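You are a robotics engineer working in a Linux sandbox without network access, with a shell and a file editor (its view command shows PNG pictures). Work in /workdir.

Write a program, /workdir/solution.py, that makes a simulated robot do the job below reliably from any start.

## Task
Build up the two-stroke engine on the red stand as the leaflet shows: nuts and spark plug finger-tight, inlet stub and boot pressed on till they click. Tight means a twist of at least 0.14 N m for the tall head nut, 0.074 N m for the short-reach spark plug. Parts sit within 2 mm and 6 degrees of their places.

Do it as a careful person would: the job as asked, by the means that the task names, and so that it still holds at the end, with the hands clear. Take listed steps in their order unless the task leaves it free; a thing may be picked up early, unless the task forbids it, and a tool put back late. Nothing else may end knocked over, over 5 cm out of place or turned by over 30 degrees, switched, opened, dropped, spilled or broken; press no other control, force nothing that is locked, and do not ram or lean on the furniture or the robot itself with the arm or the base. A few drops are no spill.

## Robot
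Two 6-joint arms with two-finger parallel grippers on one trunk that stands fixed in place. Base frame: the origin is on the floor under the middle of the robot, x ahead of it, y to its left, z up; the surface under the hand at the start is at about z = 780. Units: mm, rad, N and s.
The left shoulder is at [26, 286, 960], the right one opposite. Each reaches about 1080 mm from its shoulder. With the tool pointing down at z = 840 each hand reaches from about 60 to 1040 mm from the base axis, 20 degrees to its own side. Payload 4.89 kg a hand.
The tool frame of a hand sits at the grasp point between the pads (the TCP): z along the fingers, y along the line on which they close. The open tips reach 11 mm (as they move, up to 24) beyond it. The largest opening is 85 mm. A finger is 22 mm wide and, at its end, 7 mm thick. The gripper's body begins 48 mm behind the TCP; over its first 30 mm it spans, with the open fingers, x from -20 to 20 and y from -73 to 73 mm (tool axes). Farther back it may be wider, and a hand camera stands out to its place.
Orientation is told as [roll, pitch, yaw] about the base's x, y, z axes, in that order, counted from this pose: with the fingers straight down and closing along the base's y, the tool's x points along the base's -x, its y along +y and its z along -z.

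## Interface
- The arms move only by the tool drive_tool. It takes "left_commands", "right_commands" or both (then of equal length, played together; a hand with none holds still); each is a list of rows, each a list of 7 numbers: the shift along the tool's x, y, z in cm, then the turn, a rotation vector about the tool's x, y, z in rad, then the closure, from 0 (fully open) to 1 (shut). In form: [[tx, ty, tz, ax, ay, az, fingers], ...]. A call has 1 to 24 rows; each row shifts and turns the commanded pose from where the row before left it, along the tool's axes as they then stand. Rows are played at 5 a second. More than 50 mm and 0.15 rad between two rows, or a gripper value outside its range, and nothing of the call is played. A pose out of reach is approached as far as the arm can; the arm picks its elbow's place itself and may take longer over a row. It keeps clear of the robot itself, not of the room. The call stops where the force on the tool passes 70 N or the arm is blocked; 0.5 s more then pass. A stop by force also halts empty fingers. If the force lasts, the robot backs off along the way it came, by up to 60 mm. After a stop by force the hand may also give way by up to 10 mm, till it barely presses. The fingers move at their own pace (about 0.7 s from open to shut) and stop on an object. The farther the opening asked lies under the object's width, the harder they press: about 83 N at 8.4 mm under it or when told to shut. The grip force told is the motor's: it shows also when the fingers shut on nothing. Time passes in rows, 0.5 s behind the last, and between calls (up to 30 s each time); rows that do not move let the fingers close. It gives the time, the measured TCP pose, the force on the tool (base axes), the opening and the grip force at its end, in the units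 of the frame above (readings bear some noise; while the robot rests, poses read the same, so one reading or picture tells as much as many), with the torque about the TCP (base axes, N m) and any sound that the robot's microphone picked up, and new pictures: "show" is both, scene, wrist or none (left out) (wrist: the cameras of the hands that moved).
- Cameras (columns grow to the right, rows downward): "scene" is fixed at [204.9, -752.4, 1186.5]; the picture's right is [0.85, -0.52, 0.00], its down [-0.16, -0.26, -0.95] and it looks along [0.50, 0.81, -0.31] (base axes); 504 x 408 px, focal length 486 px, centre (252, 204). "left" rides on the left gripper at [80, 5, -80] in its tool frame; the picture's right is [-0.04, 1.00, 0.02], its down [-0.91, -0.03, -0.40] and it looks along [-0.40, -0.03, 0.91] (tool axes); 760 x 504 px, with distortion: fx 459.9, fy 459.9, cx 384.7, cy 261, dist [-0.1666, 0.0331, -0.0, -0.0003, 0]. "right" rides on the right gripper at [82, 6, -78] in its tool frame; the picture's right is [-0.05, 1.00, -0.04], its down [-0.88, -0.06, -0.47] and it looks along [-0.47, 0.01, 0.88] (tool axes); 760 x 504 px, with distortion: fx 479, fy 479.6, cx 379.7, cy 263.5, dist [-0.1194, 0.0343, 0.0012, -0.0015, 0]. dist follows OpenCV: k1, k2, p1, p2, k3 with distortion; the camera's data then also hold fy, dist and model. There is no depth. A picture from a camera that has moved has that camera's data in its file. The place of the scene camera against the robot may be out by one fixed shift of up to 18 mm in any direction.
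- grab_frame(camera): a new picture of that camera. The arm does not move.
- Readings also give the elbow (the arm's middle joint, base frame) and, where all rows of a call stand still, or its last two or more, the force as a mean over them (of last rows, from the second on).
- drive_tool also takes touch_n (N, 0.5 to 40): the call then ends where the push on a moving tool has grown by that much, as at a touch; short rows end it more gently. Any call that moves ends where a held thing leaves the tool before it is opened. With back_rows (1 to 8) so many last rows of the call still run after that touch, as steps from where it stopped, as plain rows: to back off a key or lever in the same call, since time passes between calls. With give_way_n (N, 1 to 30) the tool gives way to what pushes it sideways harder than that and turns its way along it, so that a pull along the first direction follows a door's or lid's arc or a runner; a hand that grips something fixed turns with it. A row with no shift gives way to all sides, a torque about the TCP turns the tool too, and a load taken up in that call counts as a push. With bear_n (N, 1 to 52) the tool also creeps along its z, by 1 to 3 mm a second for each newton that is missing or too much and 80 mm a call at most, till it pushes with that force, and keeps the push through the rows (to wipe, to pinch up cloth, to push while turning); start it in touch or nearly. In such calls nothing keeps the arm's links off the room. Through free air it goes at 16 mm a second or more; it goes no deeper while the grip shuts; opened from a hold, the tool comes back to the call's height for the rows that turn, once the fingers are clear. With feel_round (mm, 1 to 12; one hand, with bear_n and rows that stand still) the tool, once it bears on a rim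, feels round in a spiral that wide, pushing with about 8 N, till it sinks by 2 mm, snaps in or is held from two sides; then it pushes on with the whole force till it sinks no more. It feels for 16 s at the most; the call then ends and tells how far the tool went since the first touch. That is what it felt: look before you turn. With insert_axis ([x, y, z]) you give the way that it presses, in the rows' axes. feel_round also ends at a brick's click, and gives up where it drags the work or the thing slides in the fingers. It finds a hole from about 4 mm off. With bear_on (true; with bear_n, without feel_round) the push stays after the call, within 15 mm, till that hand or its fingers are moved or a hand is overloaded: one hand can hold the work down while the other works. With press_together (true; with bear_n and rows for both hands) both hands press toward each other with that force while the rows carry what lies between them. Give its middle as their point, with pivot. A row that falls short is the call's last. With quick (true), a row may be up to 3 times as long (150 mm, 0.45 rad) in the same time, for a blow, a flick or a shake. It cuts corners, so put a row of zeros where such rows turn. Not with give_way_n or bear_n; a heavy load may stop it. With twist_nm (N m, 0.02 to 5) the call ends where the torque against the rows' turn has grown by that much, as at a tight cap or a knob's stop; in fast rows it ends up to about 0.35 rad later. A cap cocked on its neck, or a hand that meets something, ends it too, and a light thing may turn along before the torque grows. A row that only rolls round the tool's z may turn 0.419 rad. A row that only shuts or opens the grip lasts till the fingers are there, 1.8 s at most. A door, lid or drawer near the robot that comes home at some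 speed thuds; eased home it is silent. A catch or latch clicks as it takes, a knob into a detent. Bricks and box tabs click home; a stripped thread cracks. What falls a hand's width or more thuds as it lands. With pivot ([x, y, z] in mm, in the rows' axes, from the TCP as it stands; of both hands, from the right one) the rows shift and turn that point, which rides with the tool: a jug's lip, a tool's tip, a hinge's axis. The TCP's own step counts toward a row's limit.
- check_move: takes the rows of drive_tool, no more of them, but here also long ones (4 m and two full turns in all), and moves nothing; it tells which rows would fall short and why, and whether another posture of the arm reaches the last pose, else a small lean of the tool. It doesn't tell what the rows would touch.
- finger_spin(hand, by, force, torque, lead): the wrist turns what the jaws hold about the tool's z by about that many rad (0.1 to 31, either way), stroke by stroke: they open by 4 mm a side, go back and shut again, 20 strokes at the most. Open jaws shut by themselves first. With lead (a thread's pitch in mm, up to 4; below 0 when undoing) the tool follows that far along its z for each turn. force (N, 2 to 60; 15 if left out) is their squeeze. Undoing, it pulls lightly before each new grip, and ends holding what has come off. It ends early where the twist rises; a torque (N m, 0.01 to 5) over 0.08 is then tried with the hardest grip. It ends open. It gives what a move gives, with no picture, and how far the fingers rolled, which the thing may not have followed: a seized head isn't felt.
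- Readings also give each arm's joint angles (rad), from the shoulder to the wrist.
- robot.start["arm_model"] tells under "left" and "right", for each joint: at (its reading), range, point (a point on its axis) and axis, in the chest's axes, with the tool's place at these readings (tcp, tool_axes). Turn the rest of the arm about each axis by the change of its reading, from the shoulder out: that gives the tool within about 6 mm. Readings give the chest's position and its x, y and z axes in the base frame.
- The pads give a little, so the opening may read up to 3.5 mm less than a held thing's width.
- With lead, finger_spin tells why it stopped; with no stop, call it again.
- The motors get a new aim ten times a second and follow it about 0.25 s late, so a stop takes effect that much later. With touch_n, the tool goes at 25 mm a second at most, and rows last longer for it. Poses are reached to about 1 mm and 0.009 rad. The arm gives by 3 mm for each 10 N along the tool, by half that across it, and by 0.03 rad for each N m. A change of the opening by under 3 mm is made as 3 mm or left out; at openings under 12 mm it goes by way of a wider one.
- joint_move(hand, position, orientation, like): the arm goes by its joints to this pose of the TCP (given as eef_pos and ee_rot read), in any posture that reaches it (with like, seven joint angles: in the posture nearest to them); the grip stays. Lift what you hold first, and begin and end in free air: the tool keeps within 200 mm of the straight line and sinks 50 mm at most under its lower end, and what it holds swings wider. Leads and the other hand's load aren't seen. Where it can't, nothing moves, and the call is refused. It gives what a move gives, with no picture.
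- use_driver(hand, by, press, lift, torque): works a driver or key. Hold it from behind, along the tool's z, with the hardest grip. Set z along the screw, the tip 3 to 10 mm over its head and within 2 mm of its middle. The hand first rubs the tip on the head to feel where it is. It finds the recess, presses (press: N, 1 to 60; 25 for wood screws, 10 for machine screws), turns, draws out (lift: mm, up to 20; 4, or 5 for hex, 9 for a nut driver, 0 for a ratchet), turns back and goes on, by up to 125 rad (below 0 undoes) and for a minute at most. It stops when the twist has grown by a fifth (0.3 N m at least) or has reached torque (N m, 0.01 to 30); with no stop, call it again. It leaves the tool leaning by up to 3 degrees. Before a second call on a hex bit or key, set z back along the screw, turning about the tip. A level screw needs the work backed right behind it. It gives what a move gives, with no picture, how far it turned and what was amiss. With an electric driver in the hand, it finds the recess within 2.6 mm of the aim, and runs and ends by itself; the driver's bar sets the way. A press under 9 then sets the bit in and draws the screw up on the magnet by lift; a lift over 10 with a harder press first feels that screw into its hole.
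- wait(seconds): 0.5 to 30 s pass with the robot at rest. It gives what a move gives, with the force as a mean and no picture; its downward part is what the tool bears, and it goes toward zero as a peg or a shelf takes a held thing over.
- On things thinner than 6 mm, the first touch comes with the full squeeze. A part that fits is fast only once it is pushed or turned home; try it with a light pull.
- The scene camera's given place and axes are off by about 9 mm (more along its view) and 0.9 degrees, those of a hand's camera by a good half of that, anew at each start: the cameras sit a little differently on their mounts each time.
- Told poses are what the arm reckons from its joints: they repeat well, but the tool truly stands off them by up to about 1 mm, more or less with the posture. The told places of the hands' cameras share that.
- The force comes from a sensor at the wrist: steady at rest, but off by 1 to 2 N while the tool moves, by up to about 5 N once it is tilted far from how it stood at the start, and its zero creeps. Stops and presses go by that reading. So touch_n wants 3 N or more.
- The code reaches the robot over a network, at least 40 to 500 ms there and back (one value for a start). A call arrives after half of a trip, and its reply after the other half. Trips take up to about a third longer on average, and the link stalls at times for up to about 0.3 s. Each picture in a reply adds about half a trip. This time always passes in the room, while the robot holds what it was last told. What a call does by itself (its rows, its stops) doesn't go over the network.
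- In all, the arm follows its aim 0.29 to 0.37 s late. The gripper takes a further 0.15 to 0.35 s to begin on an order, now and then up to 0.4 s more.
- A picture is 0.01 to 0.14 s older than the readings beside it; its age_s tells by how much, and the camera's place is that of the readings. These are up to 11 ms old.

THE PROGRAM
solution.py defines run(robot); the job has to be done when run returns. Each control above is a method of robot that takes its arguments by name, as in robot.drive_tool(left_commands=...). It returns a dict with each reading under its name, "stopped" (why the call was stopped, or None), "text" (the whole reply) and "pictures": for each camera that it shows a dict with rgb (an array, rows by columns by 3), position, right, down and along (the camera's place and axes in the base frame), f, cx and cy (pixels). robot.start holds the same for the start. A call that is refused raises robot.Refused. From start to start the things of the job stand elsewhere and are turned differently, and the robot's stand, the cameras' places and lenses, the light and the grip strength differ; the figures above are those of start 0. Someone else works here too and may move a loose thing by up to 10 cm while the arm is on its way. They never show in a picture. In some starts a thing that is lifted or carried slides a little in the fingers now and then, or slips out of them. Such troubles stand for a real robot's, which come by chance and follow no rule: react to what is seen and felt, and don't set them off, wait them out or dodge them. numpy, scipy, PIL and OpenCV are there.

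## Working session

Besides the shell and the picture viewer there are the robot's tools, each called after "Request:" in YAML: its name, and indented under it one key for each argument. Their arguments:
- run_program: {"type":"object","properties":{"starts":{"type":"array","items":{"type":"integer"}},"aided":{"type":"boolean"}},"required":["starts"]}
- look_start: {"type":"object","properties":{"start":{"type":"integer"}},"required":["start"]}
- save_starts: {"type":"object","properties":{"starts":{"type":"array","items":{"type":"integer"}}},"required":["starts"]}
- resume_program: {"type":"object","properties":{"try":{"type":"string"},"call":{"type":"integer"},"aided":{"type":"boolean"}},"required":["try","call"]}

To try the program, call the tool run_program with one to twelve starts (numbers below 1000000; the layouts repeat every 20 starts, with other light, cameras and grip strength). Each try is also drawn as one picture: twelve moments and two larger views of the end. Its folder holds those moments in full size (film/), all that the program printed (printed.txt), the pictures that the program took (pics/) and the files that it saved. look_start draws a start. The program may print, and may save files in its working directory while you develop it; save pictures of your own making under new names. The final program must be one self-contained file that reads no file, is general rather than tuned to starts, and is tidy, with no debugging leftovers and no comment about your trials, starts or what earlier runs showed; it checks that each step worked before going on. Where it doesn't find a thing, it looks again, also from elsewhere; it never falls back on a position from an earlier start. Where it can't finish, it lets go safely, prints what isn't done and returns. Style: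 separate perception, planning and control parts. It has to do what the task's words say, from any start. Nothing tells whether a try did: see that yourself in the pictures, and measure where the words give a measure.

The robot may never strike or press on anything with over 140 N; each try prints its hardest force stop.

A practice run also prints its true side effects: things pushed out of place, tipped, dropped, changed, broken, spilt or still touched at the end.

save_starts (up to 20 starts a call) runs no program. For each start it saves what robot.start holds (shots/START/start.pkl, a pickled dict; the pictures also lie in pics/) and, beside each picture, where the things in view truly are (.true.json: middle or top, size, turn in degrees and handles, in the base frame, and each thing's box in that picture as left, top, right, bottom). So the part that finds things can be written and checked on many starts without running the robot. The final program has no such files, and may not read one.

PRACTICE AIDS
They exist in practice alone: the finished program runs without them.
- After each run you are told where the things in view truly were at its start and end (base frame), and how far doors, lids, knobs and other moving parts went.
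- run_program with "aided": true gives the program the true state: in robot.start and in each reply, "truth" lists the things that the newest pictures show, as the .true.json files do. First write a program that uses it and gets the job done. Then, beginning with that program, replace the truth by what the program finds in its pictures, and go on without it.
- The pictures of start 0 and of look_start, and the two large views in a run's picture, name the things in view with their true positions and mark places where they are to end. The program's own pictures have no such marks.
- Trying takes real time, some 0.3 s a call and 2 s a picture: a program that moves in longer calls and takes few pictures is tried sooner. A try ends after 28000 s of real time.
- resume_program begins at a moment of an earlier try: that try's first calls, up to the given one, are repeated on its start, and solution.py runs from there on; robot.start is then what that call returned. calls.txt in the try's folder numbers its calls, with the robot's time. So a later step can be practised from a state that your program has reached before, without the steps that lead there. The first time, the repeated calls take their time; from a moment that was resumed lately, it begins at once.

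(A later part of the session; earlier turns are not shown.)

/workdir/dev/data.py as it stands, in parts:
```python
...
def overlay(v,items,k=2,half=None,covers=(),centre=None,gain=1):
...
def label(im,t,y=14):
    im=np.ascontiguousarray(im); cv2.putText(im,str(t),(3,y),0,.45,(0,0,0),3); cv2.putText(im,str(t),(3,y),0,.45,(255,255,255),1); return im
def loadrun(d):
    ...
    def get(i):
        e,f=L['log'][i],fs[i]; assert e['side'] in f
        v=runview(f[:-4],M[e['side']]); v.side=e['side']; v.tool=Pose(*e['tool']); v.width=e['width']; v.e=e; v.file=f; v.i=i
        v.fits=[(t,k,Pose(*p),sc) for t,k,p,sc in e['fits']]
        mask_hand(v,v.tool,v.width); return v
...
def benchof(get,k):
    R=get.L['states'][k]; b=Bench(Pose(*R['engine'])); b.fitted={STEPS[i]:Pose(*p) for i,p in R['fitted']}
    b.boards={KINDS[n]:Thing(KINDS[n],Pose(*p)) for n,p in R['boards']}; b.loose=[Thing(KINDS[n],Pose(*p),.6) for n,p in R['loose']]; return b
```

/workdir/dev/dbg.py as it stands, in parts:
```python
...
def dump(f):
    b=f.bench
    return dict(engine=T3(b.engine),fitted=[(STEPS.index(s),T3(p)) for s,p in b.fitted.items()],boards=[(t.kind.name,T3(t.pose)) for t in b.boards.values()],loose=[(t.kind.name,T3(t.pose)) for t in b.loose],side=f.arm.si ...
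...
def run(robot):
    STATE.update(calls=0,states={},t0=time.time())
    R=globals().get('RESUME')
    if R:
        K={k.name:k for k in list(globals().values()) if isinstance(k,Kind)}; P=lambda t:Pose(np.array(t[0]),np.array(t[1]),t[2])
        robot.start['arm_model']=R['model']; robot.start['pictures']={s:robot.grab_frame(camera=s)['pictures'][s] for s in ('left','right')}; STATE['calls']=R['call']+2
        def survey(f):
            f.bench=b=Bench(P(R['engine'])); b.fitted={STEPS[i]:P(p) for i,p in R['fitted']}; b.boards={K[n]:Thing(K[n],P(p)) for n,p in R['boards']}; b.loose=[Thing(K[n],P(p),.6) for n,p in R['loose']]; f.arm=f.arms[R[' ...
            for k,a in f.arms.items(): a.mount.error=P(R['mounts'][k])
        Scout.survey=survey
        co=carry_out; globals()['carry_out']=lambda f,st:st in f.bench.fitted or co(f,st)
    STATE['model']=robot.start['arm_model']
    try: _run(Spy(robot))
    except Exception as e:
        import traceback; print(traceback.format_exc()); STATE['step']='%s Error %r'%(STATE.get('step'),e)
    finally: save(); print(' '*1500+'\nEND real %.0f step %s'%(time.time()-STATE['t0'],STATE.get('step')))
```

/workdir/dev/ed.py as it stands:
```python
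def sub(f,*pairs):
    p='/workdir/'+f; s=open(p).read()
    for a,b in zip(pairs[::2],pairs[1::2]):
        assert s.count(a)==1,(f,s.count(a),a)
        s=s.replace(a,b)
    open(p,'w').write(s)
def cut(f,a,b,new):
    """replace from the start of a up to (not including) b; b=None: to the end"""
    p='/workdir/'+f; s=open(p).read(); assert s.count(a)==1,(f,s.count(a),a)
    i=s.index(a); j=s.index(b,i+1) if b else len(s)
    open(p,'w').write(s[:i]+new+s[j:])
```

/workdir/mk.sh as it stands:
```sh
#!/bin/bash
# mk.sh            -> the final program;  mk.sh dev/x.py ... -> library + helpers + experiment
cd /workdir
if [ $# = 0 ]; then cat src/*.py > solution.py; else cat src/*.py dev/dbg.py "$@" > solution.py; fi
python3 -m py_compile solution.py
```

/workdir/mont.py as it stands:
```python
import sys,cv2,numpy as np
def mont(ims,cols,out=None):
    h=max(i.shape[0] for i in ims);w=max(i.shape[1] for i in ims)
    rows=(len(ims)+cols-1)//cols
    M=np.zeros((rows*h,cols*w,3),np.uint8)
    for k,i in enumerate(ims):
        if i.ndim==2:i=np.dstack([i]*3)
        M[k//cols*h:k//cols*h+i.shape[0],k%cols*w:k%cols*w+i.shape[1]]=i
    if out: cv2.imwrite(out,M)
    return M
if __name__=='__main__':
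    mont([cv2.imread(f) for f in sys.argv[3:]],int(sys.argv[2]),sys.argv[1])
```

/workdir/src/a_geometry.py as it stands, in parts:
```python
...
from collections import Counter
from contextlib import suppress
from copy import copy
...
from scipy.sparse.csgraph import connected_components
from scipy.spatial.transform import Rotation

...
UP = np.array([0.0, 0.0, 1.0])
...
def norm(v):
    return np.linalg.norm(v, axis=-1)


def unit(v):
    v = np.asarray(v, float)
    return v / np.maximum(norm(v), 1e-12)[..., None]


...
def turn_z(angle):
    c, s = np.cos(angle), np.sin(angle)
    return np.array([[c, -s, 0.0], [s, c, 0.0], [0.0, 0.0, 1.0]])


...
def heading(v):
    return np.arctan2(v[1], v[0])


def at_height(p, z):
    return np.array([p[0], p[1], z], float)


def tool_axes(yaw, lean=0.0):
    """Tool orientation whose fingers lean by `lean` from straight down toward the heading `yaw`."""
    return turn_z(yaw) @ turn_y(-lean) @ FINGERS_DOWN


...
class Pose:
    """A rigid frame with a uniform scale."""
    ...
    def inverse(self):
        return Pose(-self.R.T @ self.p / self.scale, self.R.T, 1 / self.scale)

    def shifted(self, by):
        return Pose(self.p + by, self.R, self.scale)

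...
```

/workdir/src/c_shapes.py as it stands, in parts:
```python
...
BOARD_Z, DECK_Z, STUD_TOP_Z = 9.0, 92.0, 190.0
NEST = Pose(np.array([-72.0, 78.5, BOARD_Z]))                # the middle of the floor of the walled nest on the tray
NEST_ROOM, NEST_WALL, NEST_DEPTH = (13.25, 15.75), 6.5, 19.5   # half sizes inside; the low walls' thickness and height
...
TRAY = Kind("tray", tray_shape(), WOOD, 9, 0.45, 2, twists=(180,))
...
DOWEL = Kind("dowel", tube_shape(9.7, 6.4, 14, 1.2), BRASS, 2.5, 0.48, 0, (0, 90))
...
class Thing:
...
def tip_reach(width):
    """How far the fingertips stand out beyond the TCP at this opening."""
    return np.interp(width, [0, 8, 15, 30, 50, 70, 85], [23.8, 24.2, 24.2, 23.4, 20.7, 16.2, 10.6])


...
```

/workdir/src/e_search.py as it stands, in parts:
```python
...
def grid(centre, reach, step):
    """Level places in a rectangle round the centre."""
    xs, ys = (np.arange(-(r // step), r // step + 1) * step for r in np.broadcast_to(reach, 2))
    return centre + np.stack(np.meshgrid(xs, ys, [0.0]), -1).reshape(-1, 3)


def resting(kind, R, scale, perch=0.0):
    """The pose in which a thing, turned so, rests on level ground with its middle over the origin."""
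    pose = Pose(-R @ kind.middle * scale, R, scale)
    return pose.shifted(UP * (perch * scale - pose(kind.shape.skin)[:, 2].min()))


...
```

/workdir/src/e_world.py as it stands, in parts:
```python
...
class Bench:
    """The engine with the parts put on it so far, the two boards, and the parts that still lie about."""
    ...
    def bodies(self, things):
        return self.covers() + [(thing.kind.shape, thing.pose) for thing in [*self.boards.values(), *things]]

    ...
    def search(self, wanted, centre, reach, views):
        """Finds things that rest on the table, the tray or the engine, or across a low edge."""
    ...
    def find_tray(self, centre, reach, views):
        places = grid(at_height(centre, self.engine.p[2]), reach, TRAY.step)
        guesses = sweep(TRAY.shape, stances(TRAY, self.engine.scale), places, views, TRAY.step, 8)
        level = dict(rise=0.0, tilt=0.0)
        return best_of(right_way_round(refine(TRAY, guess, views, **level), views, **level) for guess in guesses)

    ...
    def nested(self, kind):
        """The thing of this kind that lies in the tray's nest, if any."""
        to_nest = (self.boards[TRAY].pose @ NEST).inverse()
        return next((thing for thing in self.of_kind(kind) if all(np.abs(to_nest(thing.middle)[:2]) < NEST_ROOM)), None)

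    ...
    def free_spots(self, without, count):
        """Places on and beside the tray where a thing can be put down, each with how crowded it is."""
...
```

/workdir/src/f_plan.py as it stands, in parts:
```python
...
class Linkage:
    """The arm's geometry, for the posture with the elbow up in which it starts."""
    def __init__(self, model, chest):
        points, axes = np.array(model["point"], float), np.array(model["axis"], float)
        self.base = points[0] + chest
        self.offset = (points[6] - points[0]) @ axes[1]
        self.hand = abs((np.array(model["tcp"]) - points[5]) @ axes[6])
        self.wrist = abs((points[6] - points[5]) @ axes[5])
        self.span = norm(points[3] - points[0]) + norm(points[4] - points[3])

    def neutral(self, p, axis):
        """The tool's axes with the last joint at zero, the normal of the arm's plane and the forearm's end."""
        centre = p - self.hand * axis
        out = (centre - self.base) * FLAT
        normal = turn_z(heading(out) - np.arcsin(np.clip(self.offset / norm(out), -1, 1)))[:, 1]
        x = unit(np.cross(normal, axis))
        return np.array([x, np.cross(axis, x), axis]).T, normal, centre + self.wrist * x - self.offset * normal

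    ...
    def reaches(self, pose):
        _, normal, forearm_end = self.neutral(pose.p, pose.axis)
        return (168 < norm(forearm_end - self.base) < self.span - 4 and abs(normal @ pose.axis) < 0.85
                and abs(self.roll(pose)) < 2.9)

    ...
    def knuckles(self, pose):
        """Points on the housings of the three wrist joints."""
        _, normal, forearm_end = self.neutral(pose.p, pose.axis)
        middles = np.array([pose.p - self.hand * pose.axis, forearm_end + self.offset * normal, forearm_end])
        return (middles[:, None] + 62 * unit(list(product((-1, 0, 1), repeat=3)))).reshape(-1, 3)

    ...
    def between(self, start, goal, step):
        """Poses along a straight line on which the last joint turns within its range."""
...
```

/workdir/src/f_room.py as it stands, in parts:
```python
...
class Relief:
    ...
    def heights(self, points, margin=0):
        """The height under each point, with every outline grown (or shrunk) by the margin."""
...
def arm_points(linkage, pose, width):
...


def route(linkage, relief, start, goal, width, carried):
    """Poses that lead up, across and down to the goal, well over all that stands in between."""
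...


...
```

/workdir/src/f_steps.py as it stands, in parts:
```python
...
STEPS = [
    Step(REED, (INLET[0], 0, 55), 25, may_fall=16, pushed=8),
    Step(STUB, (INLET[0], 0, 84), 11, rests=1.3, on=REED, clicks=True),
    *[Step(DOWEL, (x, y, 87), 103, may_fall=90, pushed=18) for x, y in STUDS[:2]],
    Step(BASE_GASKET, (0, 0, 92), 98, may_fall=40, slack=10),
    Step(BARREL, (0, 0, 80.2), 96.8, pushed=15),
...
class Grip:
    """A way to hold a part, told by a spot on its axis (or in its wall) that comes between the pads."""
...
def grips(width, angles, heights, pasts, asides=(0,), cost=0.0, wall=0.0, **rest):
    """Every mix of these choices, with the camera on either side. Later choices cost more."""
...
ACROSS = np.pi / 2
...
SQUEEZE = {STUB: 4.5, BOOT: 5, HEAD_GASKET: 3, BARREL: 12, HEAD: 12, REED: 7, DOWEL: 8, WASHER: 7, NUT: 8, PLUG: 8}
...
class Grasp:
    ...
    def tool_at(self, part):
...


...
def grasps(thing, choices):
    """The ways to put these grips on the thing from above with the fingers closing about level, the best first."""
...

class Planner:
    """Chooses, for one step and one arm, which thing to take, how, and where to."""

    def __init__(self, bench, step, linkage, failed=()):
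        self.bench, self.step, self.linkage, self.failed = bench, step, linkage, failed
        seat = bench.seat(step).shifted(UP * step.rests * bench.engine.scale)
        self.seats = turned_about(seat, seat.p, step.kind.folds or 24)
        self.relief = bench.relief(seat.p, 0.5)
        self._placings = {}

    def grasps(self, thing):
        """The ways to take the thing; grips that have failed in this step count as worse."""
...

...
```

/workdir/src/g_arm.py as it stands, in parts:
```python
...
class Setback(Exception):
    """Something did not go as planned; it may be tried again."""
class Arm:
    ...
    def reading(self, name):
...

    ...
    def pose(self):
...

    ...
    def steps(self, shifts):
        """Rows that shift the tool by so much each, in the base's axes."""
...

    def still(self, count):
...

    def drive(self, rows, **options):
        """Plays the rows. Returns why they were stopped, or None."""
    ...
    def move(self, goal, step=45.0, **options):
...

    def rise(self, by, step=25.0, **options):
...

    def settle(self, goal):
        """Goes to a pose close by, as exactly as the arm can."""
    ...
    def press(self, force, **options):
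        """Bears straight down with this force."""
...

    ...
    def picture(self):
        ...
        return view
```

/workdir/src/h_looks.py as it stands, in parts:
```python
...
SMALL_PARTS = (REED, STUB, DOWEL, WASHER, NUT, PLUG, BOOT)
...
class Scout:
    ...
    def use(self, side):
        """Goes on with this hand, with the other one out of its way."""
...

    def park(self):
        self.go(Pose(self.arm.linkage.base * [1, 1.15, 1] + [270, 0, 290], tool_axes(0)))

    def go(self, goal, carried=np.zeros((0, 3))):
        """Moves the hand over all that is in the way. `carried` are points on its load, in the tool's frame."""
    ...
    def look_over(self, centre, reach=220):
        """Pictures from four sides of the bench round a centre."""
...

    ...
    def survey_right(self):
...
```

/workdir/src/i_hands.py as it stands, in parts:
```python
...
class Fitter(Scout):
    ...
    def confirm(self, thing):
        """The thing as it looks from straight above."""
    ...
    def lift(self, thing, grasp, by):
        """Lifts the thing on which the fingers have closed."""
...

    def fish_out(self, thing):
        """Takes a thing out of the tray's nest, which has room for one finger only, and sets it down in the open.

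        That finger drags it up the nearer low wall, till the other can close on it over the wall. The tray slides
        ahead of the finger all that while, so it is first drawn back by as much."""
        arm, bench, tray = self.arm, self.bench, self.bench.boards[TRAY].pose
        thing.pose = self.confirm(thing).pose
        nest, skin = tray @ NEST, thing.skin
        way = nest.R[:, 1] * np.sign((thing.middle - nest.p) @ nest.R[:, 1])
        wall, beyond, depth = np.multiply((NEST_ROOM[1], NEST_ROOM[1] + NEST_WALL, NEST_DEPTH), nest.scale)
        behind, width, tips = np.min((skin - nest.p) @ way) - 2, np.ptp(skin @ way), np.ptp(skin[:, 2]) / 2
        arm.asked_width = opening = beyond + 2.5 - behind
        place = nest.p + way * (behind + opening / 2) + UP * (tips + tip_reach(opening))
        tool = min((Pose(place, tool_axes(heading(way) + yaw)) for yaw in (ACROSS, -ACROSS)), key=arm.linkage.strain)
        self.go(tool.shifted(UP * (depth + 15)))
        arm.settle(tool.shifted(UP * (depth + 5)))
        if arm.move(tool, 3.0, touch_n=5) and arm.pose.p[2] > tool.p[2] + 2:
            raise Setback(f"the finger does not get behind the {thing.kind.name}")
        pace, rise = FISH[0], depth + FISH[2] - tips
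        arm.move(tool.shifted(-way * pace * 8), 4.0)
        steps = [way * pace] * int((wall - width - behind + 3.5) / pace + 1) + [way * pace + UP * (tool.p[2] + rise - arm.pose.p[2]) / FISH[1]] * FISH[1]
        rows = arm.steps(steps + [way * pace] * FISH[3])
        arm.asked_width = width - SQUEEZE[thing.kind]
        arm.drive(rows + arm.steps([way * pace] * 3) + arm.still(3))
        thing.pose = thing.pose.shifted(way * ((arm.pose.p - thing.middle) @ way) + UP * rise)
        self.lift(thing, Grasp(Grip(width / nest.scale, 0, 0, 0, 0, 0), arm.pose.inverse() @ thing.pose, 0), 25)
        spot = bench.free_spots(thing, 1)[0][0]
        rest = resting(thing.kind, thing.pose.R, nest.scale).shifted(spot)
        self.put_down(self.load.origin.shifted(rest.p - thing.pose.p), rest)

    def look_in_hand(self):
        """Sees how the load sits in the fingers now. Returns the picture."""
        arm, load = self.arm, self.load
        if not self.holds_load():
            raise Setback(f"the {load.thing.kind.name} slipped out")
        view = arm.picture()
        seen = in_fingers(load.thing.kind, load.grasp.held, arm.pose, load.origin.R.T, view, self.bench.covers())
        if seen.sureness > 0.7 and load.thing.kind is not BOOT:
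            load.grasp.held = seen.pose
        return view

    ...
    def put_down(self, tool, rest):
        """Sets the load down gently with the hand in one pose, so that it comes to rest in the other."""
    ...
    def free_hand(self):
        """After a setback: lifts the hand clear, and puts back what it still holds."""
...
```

```bash
cd /workdir && python3 - <<'E'
import sys; sys.path.insert(0,'dev')
from ed import *
sub('src/f_plan.py','''        """Points on the housings of the three wrist joints."""
        _, normal, forearm_end = self.neutral(pose.p, pose.axis)
        middles = np.array([pose.p - self.hand * pose.axis, forearm_end + self.offset * normal, forearm_end])
''','''        """Points on the housings of the three wrist joints, and on the forearm."""
        _, normal, forearm_end = self.neutral(pose.p, pose.axis)
        out = forearm_end - self.base
        elbow = self.base + (out + unit(np.cross(out, normal)) * np.sqrt(max(0.0, self.span ** 2 - out @ out))) / 2
        middles = np.array([pose.p - self.hand * pose.axis, forearm_end + self.offset * normal,
                            *np.linspace(forearm_end, elbow, 7)])
''')
sub('src/a_geometry.py','from scipy.spatial.transform','from scipy.spatial import KDTree\nfrom scipy.spatial.transform')
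sub('src/f_steps.py','''class Planner:
''','''def bracing(bench, linkage, point, way, busy):
    """A pose in which shut fingers hold the tray down against a push at a point, clear of the `busy` places."""
    tray, busy = bench.boards[TRAY].pose, KDTree(busy)
    relief = bench.relief(tray.p, 1.0)
    spots = tray(grid(UP * BOARD_Z, 96, 6))
    spots = spots[(relief.heights(spots, 13) < spots[:, 2] + 0.5) & (norm(spots - point) > 130)]
    for spot in sorted(spots, key=lambda spot: norm(np.cross(spot - point, way)) + 0.3 * norm(spot - point)):
        patch = Thing(TRAY, Pose(spot))
        for grasp in grasps(patch, grips(0, [0.3, 0.55], [5.5], [0], sides=12)):
            tool = grasp.tool_at(patch.pose)
            points = arm_points(linkage, tool, 0)
            if linkage.reaches(tool) and relief.rise(points, 2.5) < 0.6:
                if all(np.isinf(busy.query(points + UP * z, distance_upper_bound=30)[0]).all() for z in (0, 60, 120)):
                    return tool


class Planner:
''')
cut('src/i_hands.py','    def fish_out(','    def look_in_hand','''    def fish_out(self, thing):
        """Takes a thing out of the tray's nest, which has room for one finger only, and sets it down in the open."""
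        arm, bench, helper = self.arm, self.bench, self.arms["left"]
        thing.pose = self.confirm(thing).pose
        nest = bench.boards[TRAY].pose @ NEST
        way = nest.R[:, 1] * np.sign((thing.middle - nest.p) @ nest.R[:, 1])
        behind = np.min((thing.skin - nest.p) @ way) - 2
        opening = (NEST_ROOM[1] + NEST_WALL) * nest.scale + 2.5 - behind
        place = nest.p + way * (behind + opening / 2) + UP * tip_reach(opening)
        tool = min((Pose(place, tool_axes(heading(way) + yaw)) for yaw in (ACROSS, -ACROSS)), key=arm.linkage.strain)
        self.park()
        high = tool.shifted(UP * 150)
        poses = arm.linkage.between(arm.pose, high, 40) + arm.linkage.between(high, tool, 40)
        brace = bracing(bench, helper.linkage, place, way, np.vstack([arm_points(arm.linkage, p, opening) for p in poses]))
        if not brace:
            raise Setback("there is no room to hold the tray down")
        with self.holding_down(helper, brace):
            arm.asked_width = opening
            self.go(high)
            self.drag_up(thing, tool, way, NEST_DEPTH * nest.scale)
        spot = bench.free_spots(thing, 1)[0][0]
        rest = resting(thing.kind, thing.pose.R, nest.scale).shifted(spot)
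        self.put_down(self.load.origin.shifted(rest.p - thing.pose.p), rest)

    @contextmanager
    def holding_down(self, helper, pose):
        """Has the other hand bear down in this pose for the while."""
        arm, self.arm, helper.asked_width = self.arm, helper, 0.0
        try:
            self.go(pose.shifted(UP * 25))
            helper.settle(pose.shifted(UP * 15))
            helper.move(pose.shifted(-UP * 8), 4.0, touch_n=5)
            helper.press(45, bear_on=True)
            self.arm = arm
            yield
        finally:
            self.arm = helper
            helper.rise(40, 10.0)
            self.use(arm.side)

    def drag_up(self, thing, tool, way, depth):
        """With one finger behind the thing and one beyond the wall: drags it up the wall, and closes on it over the top."""
        arm, width = self.arm, np.ptp(thing.skin @ way)
        arm.settle(tool.shifted(UP * (depth + 12)))
        arm.move(tool.shifted(-UP * 3), 3.0, touch_n=5)
        if arm.pose.p[2] > tool.p[2] + 3:
            raise Setback(f"the finger does not get behind the {thing.kind.name}")
        floor = arm.pose.p[2]
        arm.move(Pose(at_height(arm.pose.p, floor + 0.8) + way * 16, tool.R), 1.0, touch_n=5)
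        arm.drive(arm.steps([way * FISH[0] / 2] * 2) + arm.still(2)); note('pressed')
        for _ in range(4):
            arm.drive(arm.steps([UP * (floor + depth * (_ + 1) / 4 + FISH[1] - arm.pose.p[2]) / 3 + way * FISH[2]] * 3)); note('up')
        arm.grip(width - SQUEEZE[thing.kind]); note('shut')
        arm.move(arm.pose.shifted(-way * 5), 2.5); note('back')
        thing.pose = thing.pose.shifted(way * ((arm.pose.p - thing.middle) @ way) + UP * depth)
        grip = Grip(max(arm.width, width) / thing.pose.scale, 0, 0, 0, 0, 0)
        self.lift(thing, Grasp(grip, arm.pose.inverse() @ thing.pose, 0), 25)

''')
sub('src/a_geometry.py','import suppress','import contextmanager, suppress')
E
cat > dev/x4.py <<'E'

def true(n): print('    TRUE',[(t['centre'],t['foot_top_z']) for t in STATE.get('truth') or [] if t['name'].startswith(n)])
def note(t):
    a=STATE['f'].arm; r=a.reply; a.picture(); print('   ',t,a.pose.p,a.reading('force'),r['left_force'],'w%.1f/%.0f'%(a.width,a.squeeze),[(t['centre'],t['foot_top_z']) for t in STATE.get('truth') or [] if t['name'].startswith('holl')][:1])
def _run(robot):
    global FISH
    rng=np.random.default_rng(int(sum(robot.start["left_eef_pos"])*10))
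    FISH=(float(rng.choice([2.5,4.])),float(rng.choice([1.,2.])),float(rng.choice([0.1,0.1])))
    f=Fitter(robot); f.survey_right(); b=f.bench; print('FISH',FISH)
    t=b.nested(DOWEL)
    if not t: return
    try: f.fish_out(t)
    except Setback as e: print(e); f.arm.picture(); f.free_hand()
    f.look_over(b.boards[TRAY].pose.p); true('holl')
E
./mk.sh dev/x4.py; cd dev; cat > t28.py <<'E'
from data import *
G=loadrun('026_start9'); bench=benchof(G,2); M=G.L['states'][2]['model']; L,R=[Linkage(M[s],np.array([0,0,960.])) for s in ('left','right')]
thing=bench.nested(DOWEL); nest=bench.boards[TRAY].pose@NEST; way=nest.R[:,1]; place=nest.p+way*13+UP*24
tool = min((Pose(place, tool_axes(heading(way) + yaw)) for yaw in (ACROSS, -ACROSS)), key=R.strain)
park=Pose(R.base * [1, 1.15, 1] + [270, 0, 290], tool_axes(0)); high=tool.shifted(UP*150)
poses=R.between(park,high,40)+R.between(high,tool,40); busy=np.vstack([arm_points(R,p,22) for p in poses]); t0=time.time()
b=bracing(bench,L,place,way,busy); print(time.time()-t0,b.p,b.axis,b.R[:,0],bench.boards[TRAY].pose.inverse()(b(UP*24)),tool.p,tool.R[:,0])
im=np.full((700,1400,3),255,np.uint8)
lp=Pose(L.base * [1, 1.15, 1] + [270, 0, 290], tool_axes(0)); rt=route(L,bench.relief(bench.engine.p,2.),b.shifted(UP*40),lp,0,np.zeros((0,3)))
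T=KDTree(arm_points(R,tool.shifted(UP*45),22)); print([T.query(arm_points(L,p,0))[0].min().round() for a,c in zip([b]+rt,rt) for p in L.between(a,c,40)])
for P,c in ((np.vstack([p(s.skin) for s,p in bench.bodies(bench.loose)]),(0,160,0)),(arm_points(R,tool,22),(0,0,255)),(arm_points(L,b,0),(255,0,0))):
    for x,y,z in P: cv2.circle(im,(int(x),int(350-y)),1,c,-1); cv2.circle(im,(int(700+x),int(1450-z)),1,c,-1)
cv2.imwrite('../v/a.png',im[::1,::1])
E
python3 t28.py
```

```text
Traceback (most recent call last):
  File "/workdir/dev/t28.py", line 2, in <module>
    G=loadrun('026_start9'); bench=benchof(G,2); M=G.L['states'][2]['model']; L,R=[Linkage(M[s],np.array([0,0,960.])) for s in ('left','right')]
                                   ~~~~~~~^^^^^
  File "/workdir/dev/data.py", line 64, in benchof
    R=get.L['states'][k]; b=Bench(Pose(*R['engine'])); b.fitted={STEPS[i]:Pose(*p) for i,p in R['fitted']}
      ~~~~~~~~~~~~~~~^^^
KeyError: 2
```

```bash
cd /workdir/dev; python3 - <<'E'
from data import *
G=loadrun('028_start9'); V=[G(i) for i in range(1,6)]; b=Bench(Pose(np.array([474.58,116.68,778.38]),turn_z(np.radians(-86.5)),.9747)); W=[G(i) for i in range(6,11)]
b.boards[TRAY]=b.find_tray(np.array([452,-131,778.]),72,W)
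b.loose=b.search(Counter(s.kind for s in STEPS[3:] if s.kind in SMALL_PARTS),b.boards[TRAY].pose.p,210,W)
T3=lambda p:(p.p,p.R,p.scale)
pickle.dump(dict(engine=T3(b.engine),fitted=[],boards=[(t.kind.name,T3(t.pose)) for t in b.boards.values()],loose=[(t.kind.name,T3(t.pose)) for t in b.loose],model=loadrun('026_start111').L['states'][0]['model']),open('cal/n9.pkl','wb'))
E
sed -i "s/^G=loadrun('026_start9');/G=loadrun('028_start9'); G.L['states'][2]=pickle.load(open('cal\/n9.pkl','rb'));/" t28.py; python3 t28.py
```

```text
0.8657307624816895 [386.76 -67.64 812.94] [ 0.52  0.   -0.85] [-0.85  0.   -0.52] [-66.   -53.89  14.47] [541.3  -60.75 811.15] [ 0.01 -1.    0.  ]
[np.float64(85.0), np.float64(70.0), np.float64(52.0), np.float64(36.0), np.float64(24.0), np.float64(14.0), np.float64(28.0), np.float64(42.0), np.float64(73.0), np.float64(109.0), np.float64(147.0), np.float64(184.0), np.float64(220.0), np.float64(258.0), np.float64(295.0), np.float64(331.0), np.float64(368.0), np.float64(406.0), np.float64(444.0), np.float64(482.0), np.float64(519.0), np.float64(519.0)]
```

View /workdir/v/a.png

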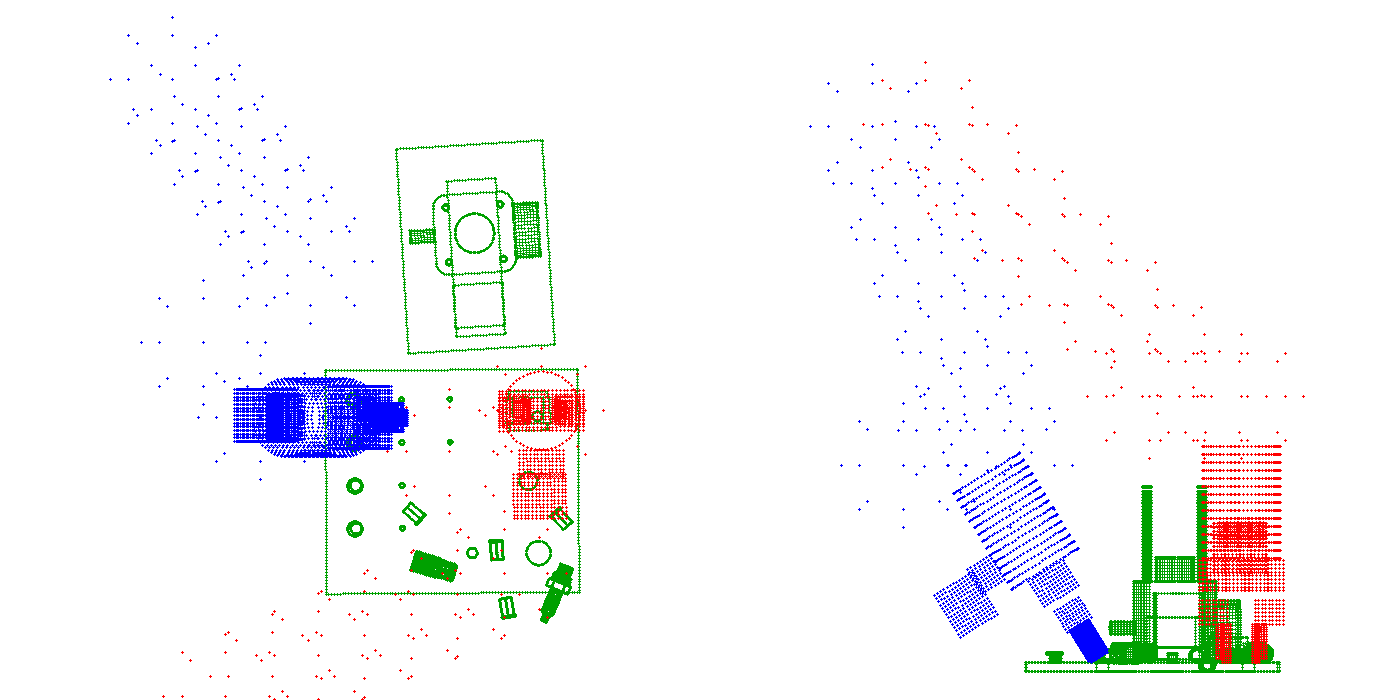

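```bash
cd /workdir && python3 - <<'E'
import sys; sys.path.insert(0,'dev')
from ed import *
cut('src/i_hands.py','        self.park()\n        high =','    def drag_up','''        high = tool.shifted(UP * 150)
        poses = arm.linkage.between(arm.linkage.parked, high, 40) + arm.linkage.between(high, tool, 40)
        brace = bracing(bench, helper.linkage, place, way, np.vstack([arm_points(arm.linkage, p, opening) for p in poses]))
        if not brace:
            raise Setback("there is no room to hold the tray down")
        with self.holding_down(helper, brace):
            arm.asked_width = opening
            self.go(high)
            self.drag_up(thing, tool, way, NEST_DEPTH * nest.scale)
        spot = bench.free_spots(thing, 1)[0][0]
        rest = resting(thing.kind, thing.pose.R, nest.scale).shifted(spot)
        self.put_down(self.load.origin.shifted(rest.p - thing.pose.p), rest)

    @contextmanager
    def holding_down(self, helper, pose):
        """Has the other hand bear down in this pose for the while."""
        arm, helper.asked_width = self.arm, 0.0
        try:
            self.use(helper.side)
            self.go(pose.shifted(UP * 25))
            helper.settle(pose.shifted(UP * 15))
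            helper.move(pose.shifted(-UP * 8), 4.0, touch_n=5)
            helper.press(45, bear_on=True)
            self.arm = arm
            yield
        finally:
            self.arm.rise(110)
            self.use(helper.side)
            self.use(arm.side)

''')
sub('src/h_looks.py','self.go(Pose(self.arm.linkage.base * [1, 1.15, 1] + [270, 0, 290], tool_axes(0)))','self.go(self.arm.linkage.parked)')
sub('src/f_plan.py','''points[3])

''','''points[3])
        self.parked = Pose(self.base * [1, 1.15, 1] + [270, 0, 290], tool_axes(0))   # out of the other arm's way

''')
E
sed -i "s/print(' '\*1500+/print(' '*2200+/" dev/dbg.py; ./mk.sh dev/x4.py
```

```text
(no output)
```

Request:
run_program:
  starts: [9,29,49,69]
  aided: true

```text
start 9: the program ran to its end; ended at 179 s after 67 calls; force stops 0; side effects: te reed on the floor; picture: runs/029_start9/film.png
truly, at the start (base frame, mm): reed valve block middle [343.0, -225.0, 807.0], turned 154.0 degrees; green base gasket middle [350.0, 295.0, 803.0], turned -87.0 degrees; finned cylinder barrel middle [550.0, 289.0, 826.0], turned 22.0 degrees; copper head gasket middle [342.0, 425.0, 803.0], turned 113.0 degrees; cylinder head middle [485.0, 434.0, 810.0], turned -87.0 degrees; hollow dowel middle [538.0, -67.0, 794.0], turned -12.0 degrees; head washer middle [355.0, -51.0, 797.0], turned 97.0 degrees; hollow dowel middle [442.0, -107.0, 794.0], turned 149.0 degrees; head washer middle [355.0, -93.0, 797.0], turned 82.0 degrees; head washer middle [355.0, -137.0, 797.0], turned -95.0 degrees; rubber inlet stub middle [491.0, -140.0, 803.0], turned 94.0 degrees; tall head nut middle [414.0, -164.0, 794.0], turned 139.0 degrees; tall head nut middle [562.0, -170.0, 794.0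], turned -48.0 degrees; tall head nut middle [497.0, -201.0, 794.0], turned -86.0 degrees; tall head nut middle [507.0, -258.0, 785.0], turned 100.0 degrees; short-reach spark plug middle [556.0, -245.0, 797.0], turned -23.0 degrees
truly, at the end (base frame, mm): green base gasket middle [350.0, 295.0, 803.0], turned -87.0 degrees; finned cylinder barrel middle [550.0, 289.0, 826.0], turned 22.0 degrees; copper head gasket middle [342.0, 425.0, 803.0], turned 113.0 degrees; cylinder head middle [485.0, 434.0, 810.0], turned -87.0 degrees; hollow dowel middle [534.0, -67.0, 794.0], turned -11.0 degrees; head washer middle [352.0, -52.0, 797.0], turned 97.0 degrees; hollow dowel middle [440.0, -108.0, 794.0], turned 149.0 degrees; head washer middle [352.0, -94.0, 797.0], turned 82.0 degrees; head washer middle [353.0, -138.0, 797.0], turned -95.0 degrees; head washer middle [353.0, -181.0, 797.0], turned -89.0 degrees; rubber inlet stub middle [488.0, -141.0, 803.0], turned 94.0 degrees; tall head nut middle [409.0, -167.0, 794.0], turned -137.0 degrees; tall head nut middle [557.0, -173.0, 794.0], turned -131.0 degrees; tall head nut middle [491.0, -203.0, 794.0], turned -170.0 degrees; tall head nut middle [507.0, -258.0, 785.0], turned 100.0 degrees; short-reach spark plug middle [553.0, -246.0, 797.0], turned -23.0 degrees
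    143  d[ 1.1  0.  50.3] F[-0.3 -0.5 -0.4] Tz0.01 w0.0/39 the held thing left the tool; the commanded pose is now the measured o 
      154 heard: thud
the fingers missed the dowel
    TRUE [([534.0, -67.0, 794.0], [787.0, 801.0]), ([440.0, -108.0, 794.0], [787.0, 801.0])]
                                                                                                                                                                                                                                                                                                                                                                                                                                                                                                                                                                                                                                                                                                                                                                                                                                                                                                                                                                                                                                                                                                                                                                                                                                                                                                                                                                                                                                                                                                                                                                                                                                                                                                                                                                                                                                                                                                                                                                                                                                                                                                                                                                                                            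                                                                            
END real 697 step None

start 29: the program ran to its end; ended at 158 s after 64 calls; force stops 0; side effects: none; picture: runs/029_start29/film.png
truly, at the start (base frame, mm): reed valve block middle [343.0, -225.0, 807.0], turned 154.0 degrees; green base gasket middle [350.0, 295.0, 803.0], turned -87.0 degrees; finned cylinder barrel middle [550.0, 289.0, 826.0], turned 22.0 degrees; copper head gasket middle [342.0, 425.0, 803.0], turned 113.0 degrees; cylinder head middle [485.0, 434.0, 810.0], turned -87.0 degrees; hollow dowel middle [538.0, -67.0, 794.0], turned -12.0 degrees; hollow dowel middle [442.0, -107.0, 794.0], turned 149.0 degrees; head washer middle [355.0, -137.0, 797.0], turned -95.0 degrees; head washer middle [355.0, -180.0, 797.0], turned -89.0 degrees; rubber inlet stub middle [491.0, -140.0, 803.0], turned 94.0 degrees; tall head nut middle [421.0, -175.0, 794.0], turned 70.0 degrees; tall head nut middle [563.0, -154.0, 794.0], turned 145.0 degrees; tall head nut middle [493.0, -193.0, 794.0], turned 176.0 degrees; tall head nut middle [507.0, -258.0, 785.0], turned 100.0 degrees; short-reach spark plug middle [556.0, -245.0, 797.0], turned -23.0 degrees; spark plug boot middle [452.0, -214.0, 797.0], turned -15.0 degrees
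truly, at the end (base frame, mm): reed valve block middle [347.0, -227.0, 807.0], turned 155.0 degrees; green base gasket middle [350.0, 295.0, 803.0], turned -87.0 degrees; finned cylinder barrel middle [550.0, 289.0, 826.0], turned 22.0 degrees; copper head gasket middle [342.0, 425.0, 803.0], turned 113.0 degrees; cylinder head middle [485.0, 434.0, 810.0], turned -87.0 degrees; hollow dowel middle [518.0, -65.0, 794.0], turned -2.0 degrees; head washer middle [354.0, -52.0, 797.0], turned 99.0 degrees; hollow dowel middle [443.0, -106.0, 794.0], turned 151.0 degrees; head washer middle [355.0, -95.0, 797.0], turned 83.0 degrees; head washer middle [357.0, -138.0, 797.0], turned -93.0 degrees; head washer middle [358.0, -181.0, 797.0], turned -87.0 degrees; rubber inlet stub middle [492.0, -137.0, 803.0], turned 96.0 degrees; tall head nut middle [421.0, -173.0, 794.0], turned 155.0 degrees; tall head nut middle [563.0, -152.0, 794.0], turned -129.0 degrees; tall head nut middle [496.0, -188.0, 794.0], turned 94.0 degrees; tall head nut middle [507.0, -258.0, 785.0], turned 100.0 degrees
523.0, -69.0, 794.0], [787.0, 801.0])]
    back [546.6 -61.5 833.3] [ 0.   0.1 -0.5] [12.5, -0.9, 44.7] w0.0/43 [([523.0, -69.0, 794.0], [787.0, 801.0])]
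the fingers missed the dowel
    TRUE [([518.0, -65.0, 794.0], [787.0, 801.0]), ([443.0, -106.0, 794.0], [787.0, 801.0])]
                                                                                                                                                                                                                                                                                                                                                                                                                                                                                                                                                                                                                                                                                                                                                                                                                                                                                                                                                                                                                                                                                                                                                                                                                                                                                                                                                                                                                                                                                                                                                                                                                                                                                                                                                                                                                                                                                                                                                                                                                                                                                                                                                                                                                                                                                        
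END real 612 step None

start 49: the program ran to its end; ended at 182 s after 66 calls; force stops 0; side effects: none; picture: runs/029_start49/film.png
truly, at the start (base frame, mm): reed valve block middle [343.0, -225.0, 807.0], turned 154.0 degrees; green base gasket middle [350.0, 295.0, 803.0], turned -87.0 degrees; finned cylinder barrel middle [550.0, 289.0, 826.0], turned 22.0 degrees; copper head gasket middle [342.0, 425.0, 803.0], turned 113.0 degrees; cylinder head middle [485.0, 434.0, 810.0], turned -87.0 degrees; hollow dowel middle [538.0, -67.0, 794.0], turned -12.0 degrees; head washer middle [355.0, -51.0, 797.0], turned 97.0 degrees; hollow dowel middle [442.0, -107.0, 794.0], turned 149.0 degrees; head washer middle [355.0, -93.0, 797.0], turned 82.0 degrees; head washer middle [355.0, -137.0, 797.0], turned -95.0 degrees; head washer middle [355.0, -180.0, 797.0], turned -89.0 degrees; rubber inlet stub middle [491.0, -140.0, 803.0], turned 94.0 degrees; tall head nut middle [414.0, -164.0, 794.0], turned 139.0 degrees; tall head nut middle [562.0, -170.0, 794.0], turned -48.0 degrees; tall head nut middle [497.0, -201.0, 794.0], turned -86.0 degrees; tall head nut middle [507.0, -258.0, 785.0], turned 100.0 degrees
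truly, at the end (base frame, mm): reed valve block middle [342.0, -225.0, 807.0], turned 154.0 degrees; green base gasket middle [350.0, 295.0, 803.0], turned -87.0 degrees; finned cylinder barrel middle [550.0, 289.0, 826.0], turned 22.0 degrees; copper head gasket middle [342.0, 425.0, 803.0], turned 113.0 degrees; cylinder head middle [485.0, 434.0, 810.0], turned -87.0 degrees; hollow dowel middle [535.0, -66.0, 794.0], turned -11.0 degrees; head washer middle [353.0, -50.0, 797.0], turned 97.0 degrees; hollow dowel middle [441.0, -106.0, 794.0], turned 150.0 degrees; head washer middle [353.0, -93.0, 797.0], turned 82.0 degrees; head washer middle [354.0, -136.0, 797.0], turned -95.0 degrees; head washer middle [354.0, -179.0, 797.0], turned -88.0 degrees; rubber inlet stub middle [489.0, -138.0, 803.0], turned 94.0 degrees; tall head nut middle [411.0, -166.0, 794.0], turned -137.0 degrees; tall head nut middle [559.0, -171.0, 794.0], turned -131.0 degrees; tall head nut middle [493.0, -200.0, 794.0], turned -169.0 degrees; tall head nut middle [507.0, -258.0, 785.0], turned 100.0 degrees
[544.0, -69.0, 811.0], [806.0, 817.0])]
    back [546.6 -61.  840.8] [-0.7  0.8  4.4] [4.0, -0.6, 44.2] w0.0/28 [([542.0, -69.0, 810.0], [801.0, 818.0])]
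the fingers missed the dowel
    TRUE [([535.0, -66.0, 794.0], [787.0, 801.0]), ([441.0, -106.0, 794.0], [787.0, 801.0])]
                                                                                                                                                                                                                                                                                                                                                                                                                                                                                                                                                                                                                                                                                                                                                                                                                                                                                                                                                                                                                                                                                                                                                                                                                                                                                                                                                                                                                                                                                                                                                                                                                                                                                                                                                                                                                                                                                                                                                                                                                                                                                                                                                                                                                                                                                        
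END real 742 step None

start 69: the program ran to its end; ended at 169 s after 67 calls; force stops 0; side effects: none; picture: runs/029_start69/film.png
truly, at the start (base frame, mm): reed valve block middle [343.0, -225.0, 807.0], turned 154.0 degrees; green base gasket middle [350.0, 295.0, 803.0], turned -87.0 degrees; finned cylinder barrel middle [550.0, 289.0, 826.0], turned 22.0 degrees; copper head gasket middle [342.0, 425.0, 803.0], turned 113.0 degrees; cylinder head middle [485.0, 434.0, 810.0], turned -87.0 degrees; hollow dowel middle [538.0, -67.0, 794.0], turned -12.0 degrees; head washer middle [355.0, -51.0, 797.0], turned 97.0 degrees; hollow dowel middle [442.0, -107.0, 794.0], turned 149.0 degrees; head washer middle [355.0, -93.0, 797.0], turned 82.0 degrees; head washer middle [355.0, -137.0, 797.0], turned -95.0 degrees; head washer middle [355.0, -180.0, 797.0], turned -89.0 degrees; rubber inlet stub middle [491.0, -140.0, 803.0], turned 94.0 degrees; tall head nut middle [421.0, -175.0, 794.0], turned 70.0 degrees; tall head nut middle [563.0, -154.0, 794.0], turned 145.0 degrees; tall head nut middle [493.0, -194.0, 794.0], turned 176.0 degrees; tall head nut middle [507.0, -258.0, 785.0], turned 100.0 degrees
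truly, at the end (base frame, mm): reed valve block middle [344.0, -226.0, 807.0], turned 154.0 degrees; green base gasket middle [350.0, 295.0, 803.0], turned -87.0 degrees; finned cylinder barrel middle [550.0, 289.0, 826.0], turned 22.0 degrees; copper head gasket middle [342.0, 425.0, 803.0], turned 113.0 degrees; cylinder head middle [485.0, 434.0, 810.0], turned -87.0 degrees; hollow dowel middle [537.0, -67.0, 795.0], turned -14.0 degrees; head washer middle [355.0, -52.0, 797.0], turned 97.0 degrees; hollow dowel middle [443.0, -108.0, 794.0], turned 149.0 degrees; head washer middle [355.0, -95.0, 797.0], turned 82.0 degrees; head washer middle [356.0, -138.0, 797.0], turned -95.0 degrees; head washer middle [356.0, -181.0, 797.0], turned -89.0 degrees; rubber inlet stub middle [491.0, -141.0, 803.0], turned 94.0 degrees; tall head nut middle [419.0, -175.0, 794.0], turned 153.0 degrees; tall head nut middle [565.0, -152.0, 794.0], turned 62.0 degrees; tall head nut middle [494.0, -191.0, 794.0], turned 93.0 degrees; tall head nut middle [507.0, -258.0, 785.0], turned 100.0 degrees
[537.0, -68.0, 795.0], [786.0, 804.0])]
    back [544.7 -60.9 833.7] [-0.6 -0.5  0.4] [-1.4, 7.2, 44.3] w0.0/60 [([537.0, -68.0, 795.0], [786.0, 804.0])]
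the fingers missed the dowel
    TRUE [([537.0, -67.0, 795.0], [787.0, 804.0]), ([443.0, -108.0, 794.0], [787.0, 801.0])]
                                                                                                                                                                                                                                                                                                                                                                                                                                                                                                                                                                                                                                                                                                                                                                                                                                                                                                                                                                                                                                                                                                                                                                                                                                                                                                                                                                                                                                                                                                                                                                                                                                                                                                                                                                                                                                                                                                                                                                                                                                                                                                                                                                                                                                                                                        
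END real 611 step None
```

```bash
cd /workdir && for s in 9 29 49 69; do echo == $s; sed -n '/FISH/,$p' runs/029_start$s/printed.txt | cut -c1-150 | grep -v "^ *$"; done; cd dev; python3 - <<'E'
from data import *
rows=[]
for s in (9,29,49,69):
    G=loadrun('029_start%d'%s); rows.append(np.hstack([label(overlay(G(i),[],1.2,110,centre=np.array([536,-66,806.]),gain=1.4),'%d #%d'%(s,i)) for i in range(12,19)]))
cv2.imwrite('../v/a.png',np.vstack(rows))
E
```

```text
== 9
FISH (2.5, 1.0, 0.1)
    again #11 0.79 [ 0.01 -0.32  0.  ] 0 deg
      105 to5 d[  0.1   0.  -15. ] F[ 0.1 -0.4  1.3] Tz0.00 w0.0/38 STOP 
      107 be45,be1 d[-0.4  0.  -0.3] F[-3.4  9.6 45.1] Tz-0.09 w0.0/38  
      122 to5 d[  0.   -0.5 -30.4] F[-0.3 -0.6  0.7] Tz0.03 w21.6/0 STOP 
      125 to5 d[3.9 0.4 0.1] F[-1.4  0.1  0. ] Tz0.01 w21.6/0 STOP 
    pressed [546.1 -60.7 811.8] [-6.7 -0.5  0.7] [-1.9, 7.9, 44.6] w22.4/3 [([540.0, -67.0, 794.0], [787.0, 801.0])]
    up [546.2 -60.6 816.3] [-6.   0.8 -1.4] [-1.6, 7.9, 44.5] w22.4/3 [([540.0, -67.0, 797.0], [790.0, 804.0])]
    up [546.3 -60.7 821.6] [-5.4  0.9 -2.9] [-1.2, 7.3, 44.1] w22.4/3 [([540.0, -67.0, 801.0], [795.0, 808.0])]
    up [545.9 -60.7 827.3] [-7.3  0.5 -1. ] [-0.4, 7.6, 43.9] w22.4/3 [([540.0, -67.0, 806.0], [798.0, 814.0])]
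    up [546.9 -60.5 833.2] [-7.3 -1.2  2.1] [-0.1, 7.6, 43.8] w22.4/3 [([541.0, -67.0, 809.0], [800.0, 818.0])]
    shut [551.8 -60.7 840. ] [ 2.6 -0.4 14.7] [10.3, 3.1, 43.8] w0.0/38 [([547.0, -67.0, 811.0], [805.0, 817.0])]
    back [542.7 -60.6 838.7] [-7.7 -0.7 13.1] [10.8, 3.0, 43.8] w0.0/38 [([543.0, -67.0, 806.0], [798.0, 815.0])]
      143  d[ 1.1  0.  50.3] F[-0.3 -0.5 -0.4] Tz0.01 w0.0/39 the held thing left the tool; the commanded pose is now the measured o 
      154 heard: thud
the fingers missed the dowel
    TRUE [([534.0, -67.0, 794.0], [787.0, 801.0]), ([440.0, -108.0, 794.0], [787.0, 801.0])]
END real 697 step None
== 29
FISH (4.0, 1.0, 0.1)
    again #11 0.75 [0.03 0.01 0.  ] 0 deg
      96 to5 d[  0.2   0.  -14.8] F[ 2.6 -2.9  4.4] Tz0.22 w0.0/44 STOP 
      98 be45,be1 d[-0.4  0.1 -0.2] F[-2.5  4.6 45.2] Tz0.20 w0.0/43  
      110 to5 d[ -0.3   0.4 -30.7] F[ 0.4  0.1 -0.2] Tz0.00 w22.0/0 STOP 
      112 to5 d[ 5.  -0.8  0.2] F[-1.2  0.  -0.4] Tz-0.01 w22.3/1 STOP 
    pressed [547.4 -61.9 810.5] [-9.5 -0.5  0.6] [2.2, 3.6, 43.8] w22.7/4 [([541.0, -67.0, 794.0], [787.0, 801.0])]
    up [547.7 -61.8 815.1] [-8.6  0.  -2.7] [2.9, 3.4, 43.8] w22.7/4 [([541.0, -67.0, 798.0], [792.0, 805.0])]
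    up [547.8 -61.5 821.3] [-8.3 -0.1 -2.3] [3.7, 2.9, 43.7] w22.7/4 [([541.0, -67.0, 803.0], [796.0, 809.0])]
    up [547.9 -61.9 825.9] [-8.5  0.1 -2.4] [3.4, 2.7, 43.9] w22.7/4 [([541.0, -67.0, 807.0], [800.0, 814.0])]
    up [549.7 -61.5 834.2] [-6.1  0.   3.1] [3.4, 2.9, 43.9] w22.7/3 [([544.0, -67.0, 811.0], [802.0, 820.0])]
    shut [551.4 -61.3 832.8] [ 0.1  0.1 -0.6] [12.9, -0.8, 44.4] w0.0/43 [([523.0, -69.0, 794.0], [787.0, 801.0])]
    back [546.6 -61.5 833.3] [ 0.   0.1 -0.5] [12.5, -0.9, 44.7] w0.0/43 [([523.0, -69.0, 794.0], [787.0, 801.0])]
the fingers missed the dowel
    TRUE [([518.0, -65.0, 794.0], [787.0, 801.0]), ([443.0, -106.0, 794.0], [787.0, 801.0])]
END real 612 step None
== 49
FISH (4.0, 2.0, 0.1)
    again #11 0.75 [-0.07 -0.37  0.  ] 0 deg
      106 to5 d[  0.1  -0.6 -15.1] F[ 2.4 -1.7 -1.1] Tz0.16 w0.0/28 STOP 
      108 be45,be1 d[ 0.3 -0.9 -0.2] F[-0.3  4.4 43.5] Tz0.09 w0.0/24  
      122 to5 d[ -0.2  -0.6 -30.9] F[0.4 0.1 0.3] Tz0.00 w22.0/0 STOP 
      124 to5 d[3.1 0.3 0.1] F[-0.4 -1.   1.7] Tz0.01 w22.0/0 STOP 
    pressed [547.6 -61.1 811.4] [-6.2 -1.4  2. ] [1.8, 2.5, 45.2] w22.9/3 [([541.0, -69.0, 794.0], [787.0, 801.0])]
    up [547.9 -61.1 817.3] [-4.2 -0.8 -0.6] [2.6, 2.0, 45.0] w22.9/2 [([541.0, -69.0, 798.0], [791.0, 804.0])]
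    up [548.  -61.  822.8] [-3.9 -0.6 -1. ] [3.0, 1.9, 44.7] w22.9/2 [([541.0, -69.0, 802.0], [795.0, 808.0])]
    up [548.2 -61.2 827.3] [-5.2 -0.6 -0.5] [3.0, 1.7, 45.4] w22.9/2 [([541.0, -69.0, 806.0], [799.0, 813.0])]
    up [549.2 -61.3 833.5] [-3.4 -0.1  1.6] [3.5, 1.6, 44.6] w22.4/2 [([543.0, -69.0, 810.0], [801.0, 819.0])]
      140  d[2.6 0.4 6.6] F[-0.3  0.1  1.8] Tz0.00 w0.0/28 the held thing left the tool; the commanded pose is now the measured o 
    shut [551.8 -60.9 840.1] [-0.3  0.1  1.8] [3.9, -0.6, 44.4] w0.0/28 [([544.0, -69.0, 811.0], [806.0, 817.0])]
    back [546.6 -61.  840.8] [-0.7  0.8  4.4] [4.0, -0.6, 44.2] w0.0/28 [([542.0, -69.0, 810.0], [801.0, 818.0])]
the fingers missed the dowel
    TRUE [([535.0, -66.0, 794.0], [787.0, 801.0]), ([441.0, -106.0, 794.0], [787.0, 801.0])]
END real 742 step None
== 69
FISH (4.0, 1.0, 0.1)
    again #11 0.74 [0.15 0.06 0.  ] 0 deg
      102 to5 d[  0.9   0.1 -15.1] F[-0.8  0.5  0.4] Tz-0.04 w0.0/54 STOP 
      104 be45,be1 d[-0.4  0.  -0.3] F[-5.  10.1 45.6] Tz-0.13 w0.0/65  
      117 to5 d[ -0.2   0.6 -30.5] F[-0.2 -0.4  0.5] Tz0.00 w22.0/0 STOP 
      119 to5 d[ 2.2 -0.5  0.1] F[ 0.3 -1.1  1.9] Tz0.01 w22.0/0 STOP 
    pressed [546.5 -60.7 811.1] [-5.9 -1.3  2.4] [-3.5, 8.9, 44.8] w22.0/2 [([540.0, -68.0, 794.0], [787.0, 801.0])]
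    up [546.9 -60.8 815. ] [-5.7 -0.5 -1.4] [-2.6, 7.8, 44.3] w22.4/2 [([540.0, -68.0, 797.0], [790.0, 804.0])]
    up [547.  -60.8 821.6] [-6.4 -1.5 -1.9] [-1.8, 7.5, 44.2] w22.4/3 [([541.0, -68.0, 798.0], [791.0, 805.0])]
    up [547.1 -61.  825.9] [-6.7 -1.3 -2. ] [-1.7, 7.3, 44.4] w22.4/3 [([540.0, -68.0, 800.0], [793.0, 807.0])]
    up [549.5 -60.8 833.1] [-0.9 -1.5  1.1] [-2.1, 7.2, 44.4] w22.0/0 [([537.0, -68.0, 795.0], [786.0, 804.0])]
    shut [549.3 -60.9 832.8] [-0.5 -0.4  0.5] [-2.1, 7.6, 44.3] w0.0/60 [([537.0, -68.0, 795.0], [786.0, 804.0])]
    back [544.7 -60.9 833.7] [-0.6 -0.5  0.4] [-1.4, 7.2, 44.3] w0.0/60 [([537.0, -68.0, 795.0], [786.0, 804.0])]
the fingers missed the dowel
    TRUE [([537.0, -67.0, 795.0], [787.0, 804.0]), ([443.0, -108.0, 794.0], [787.0, 801.0])]
END real 611 step None
```

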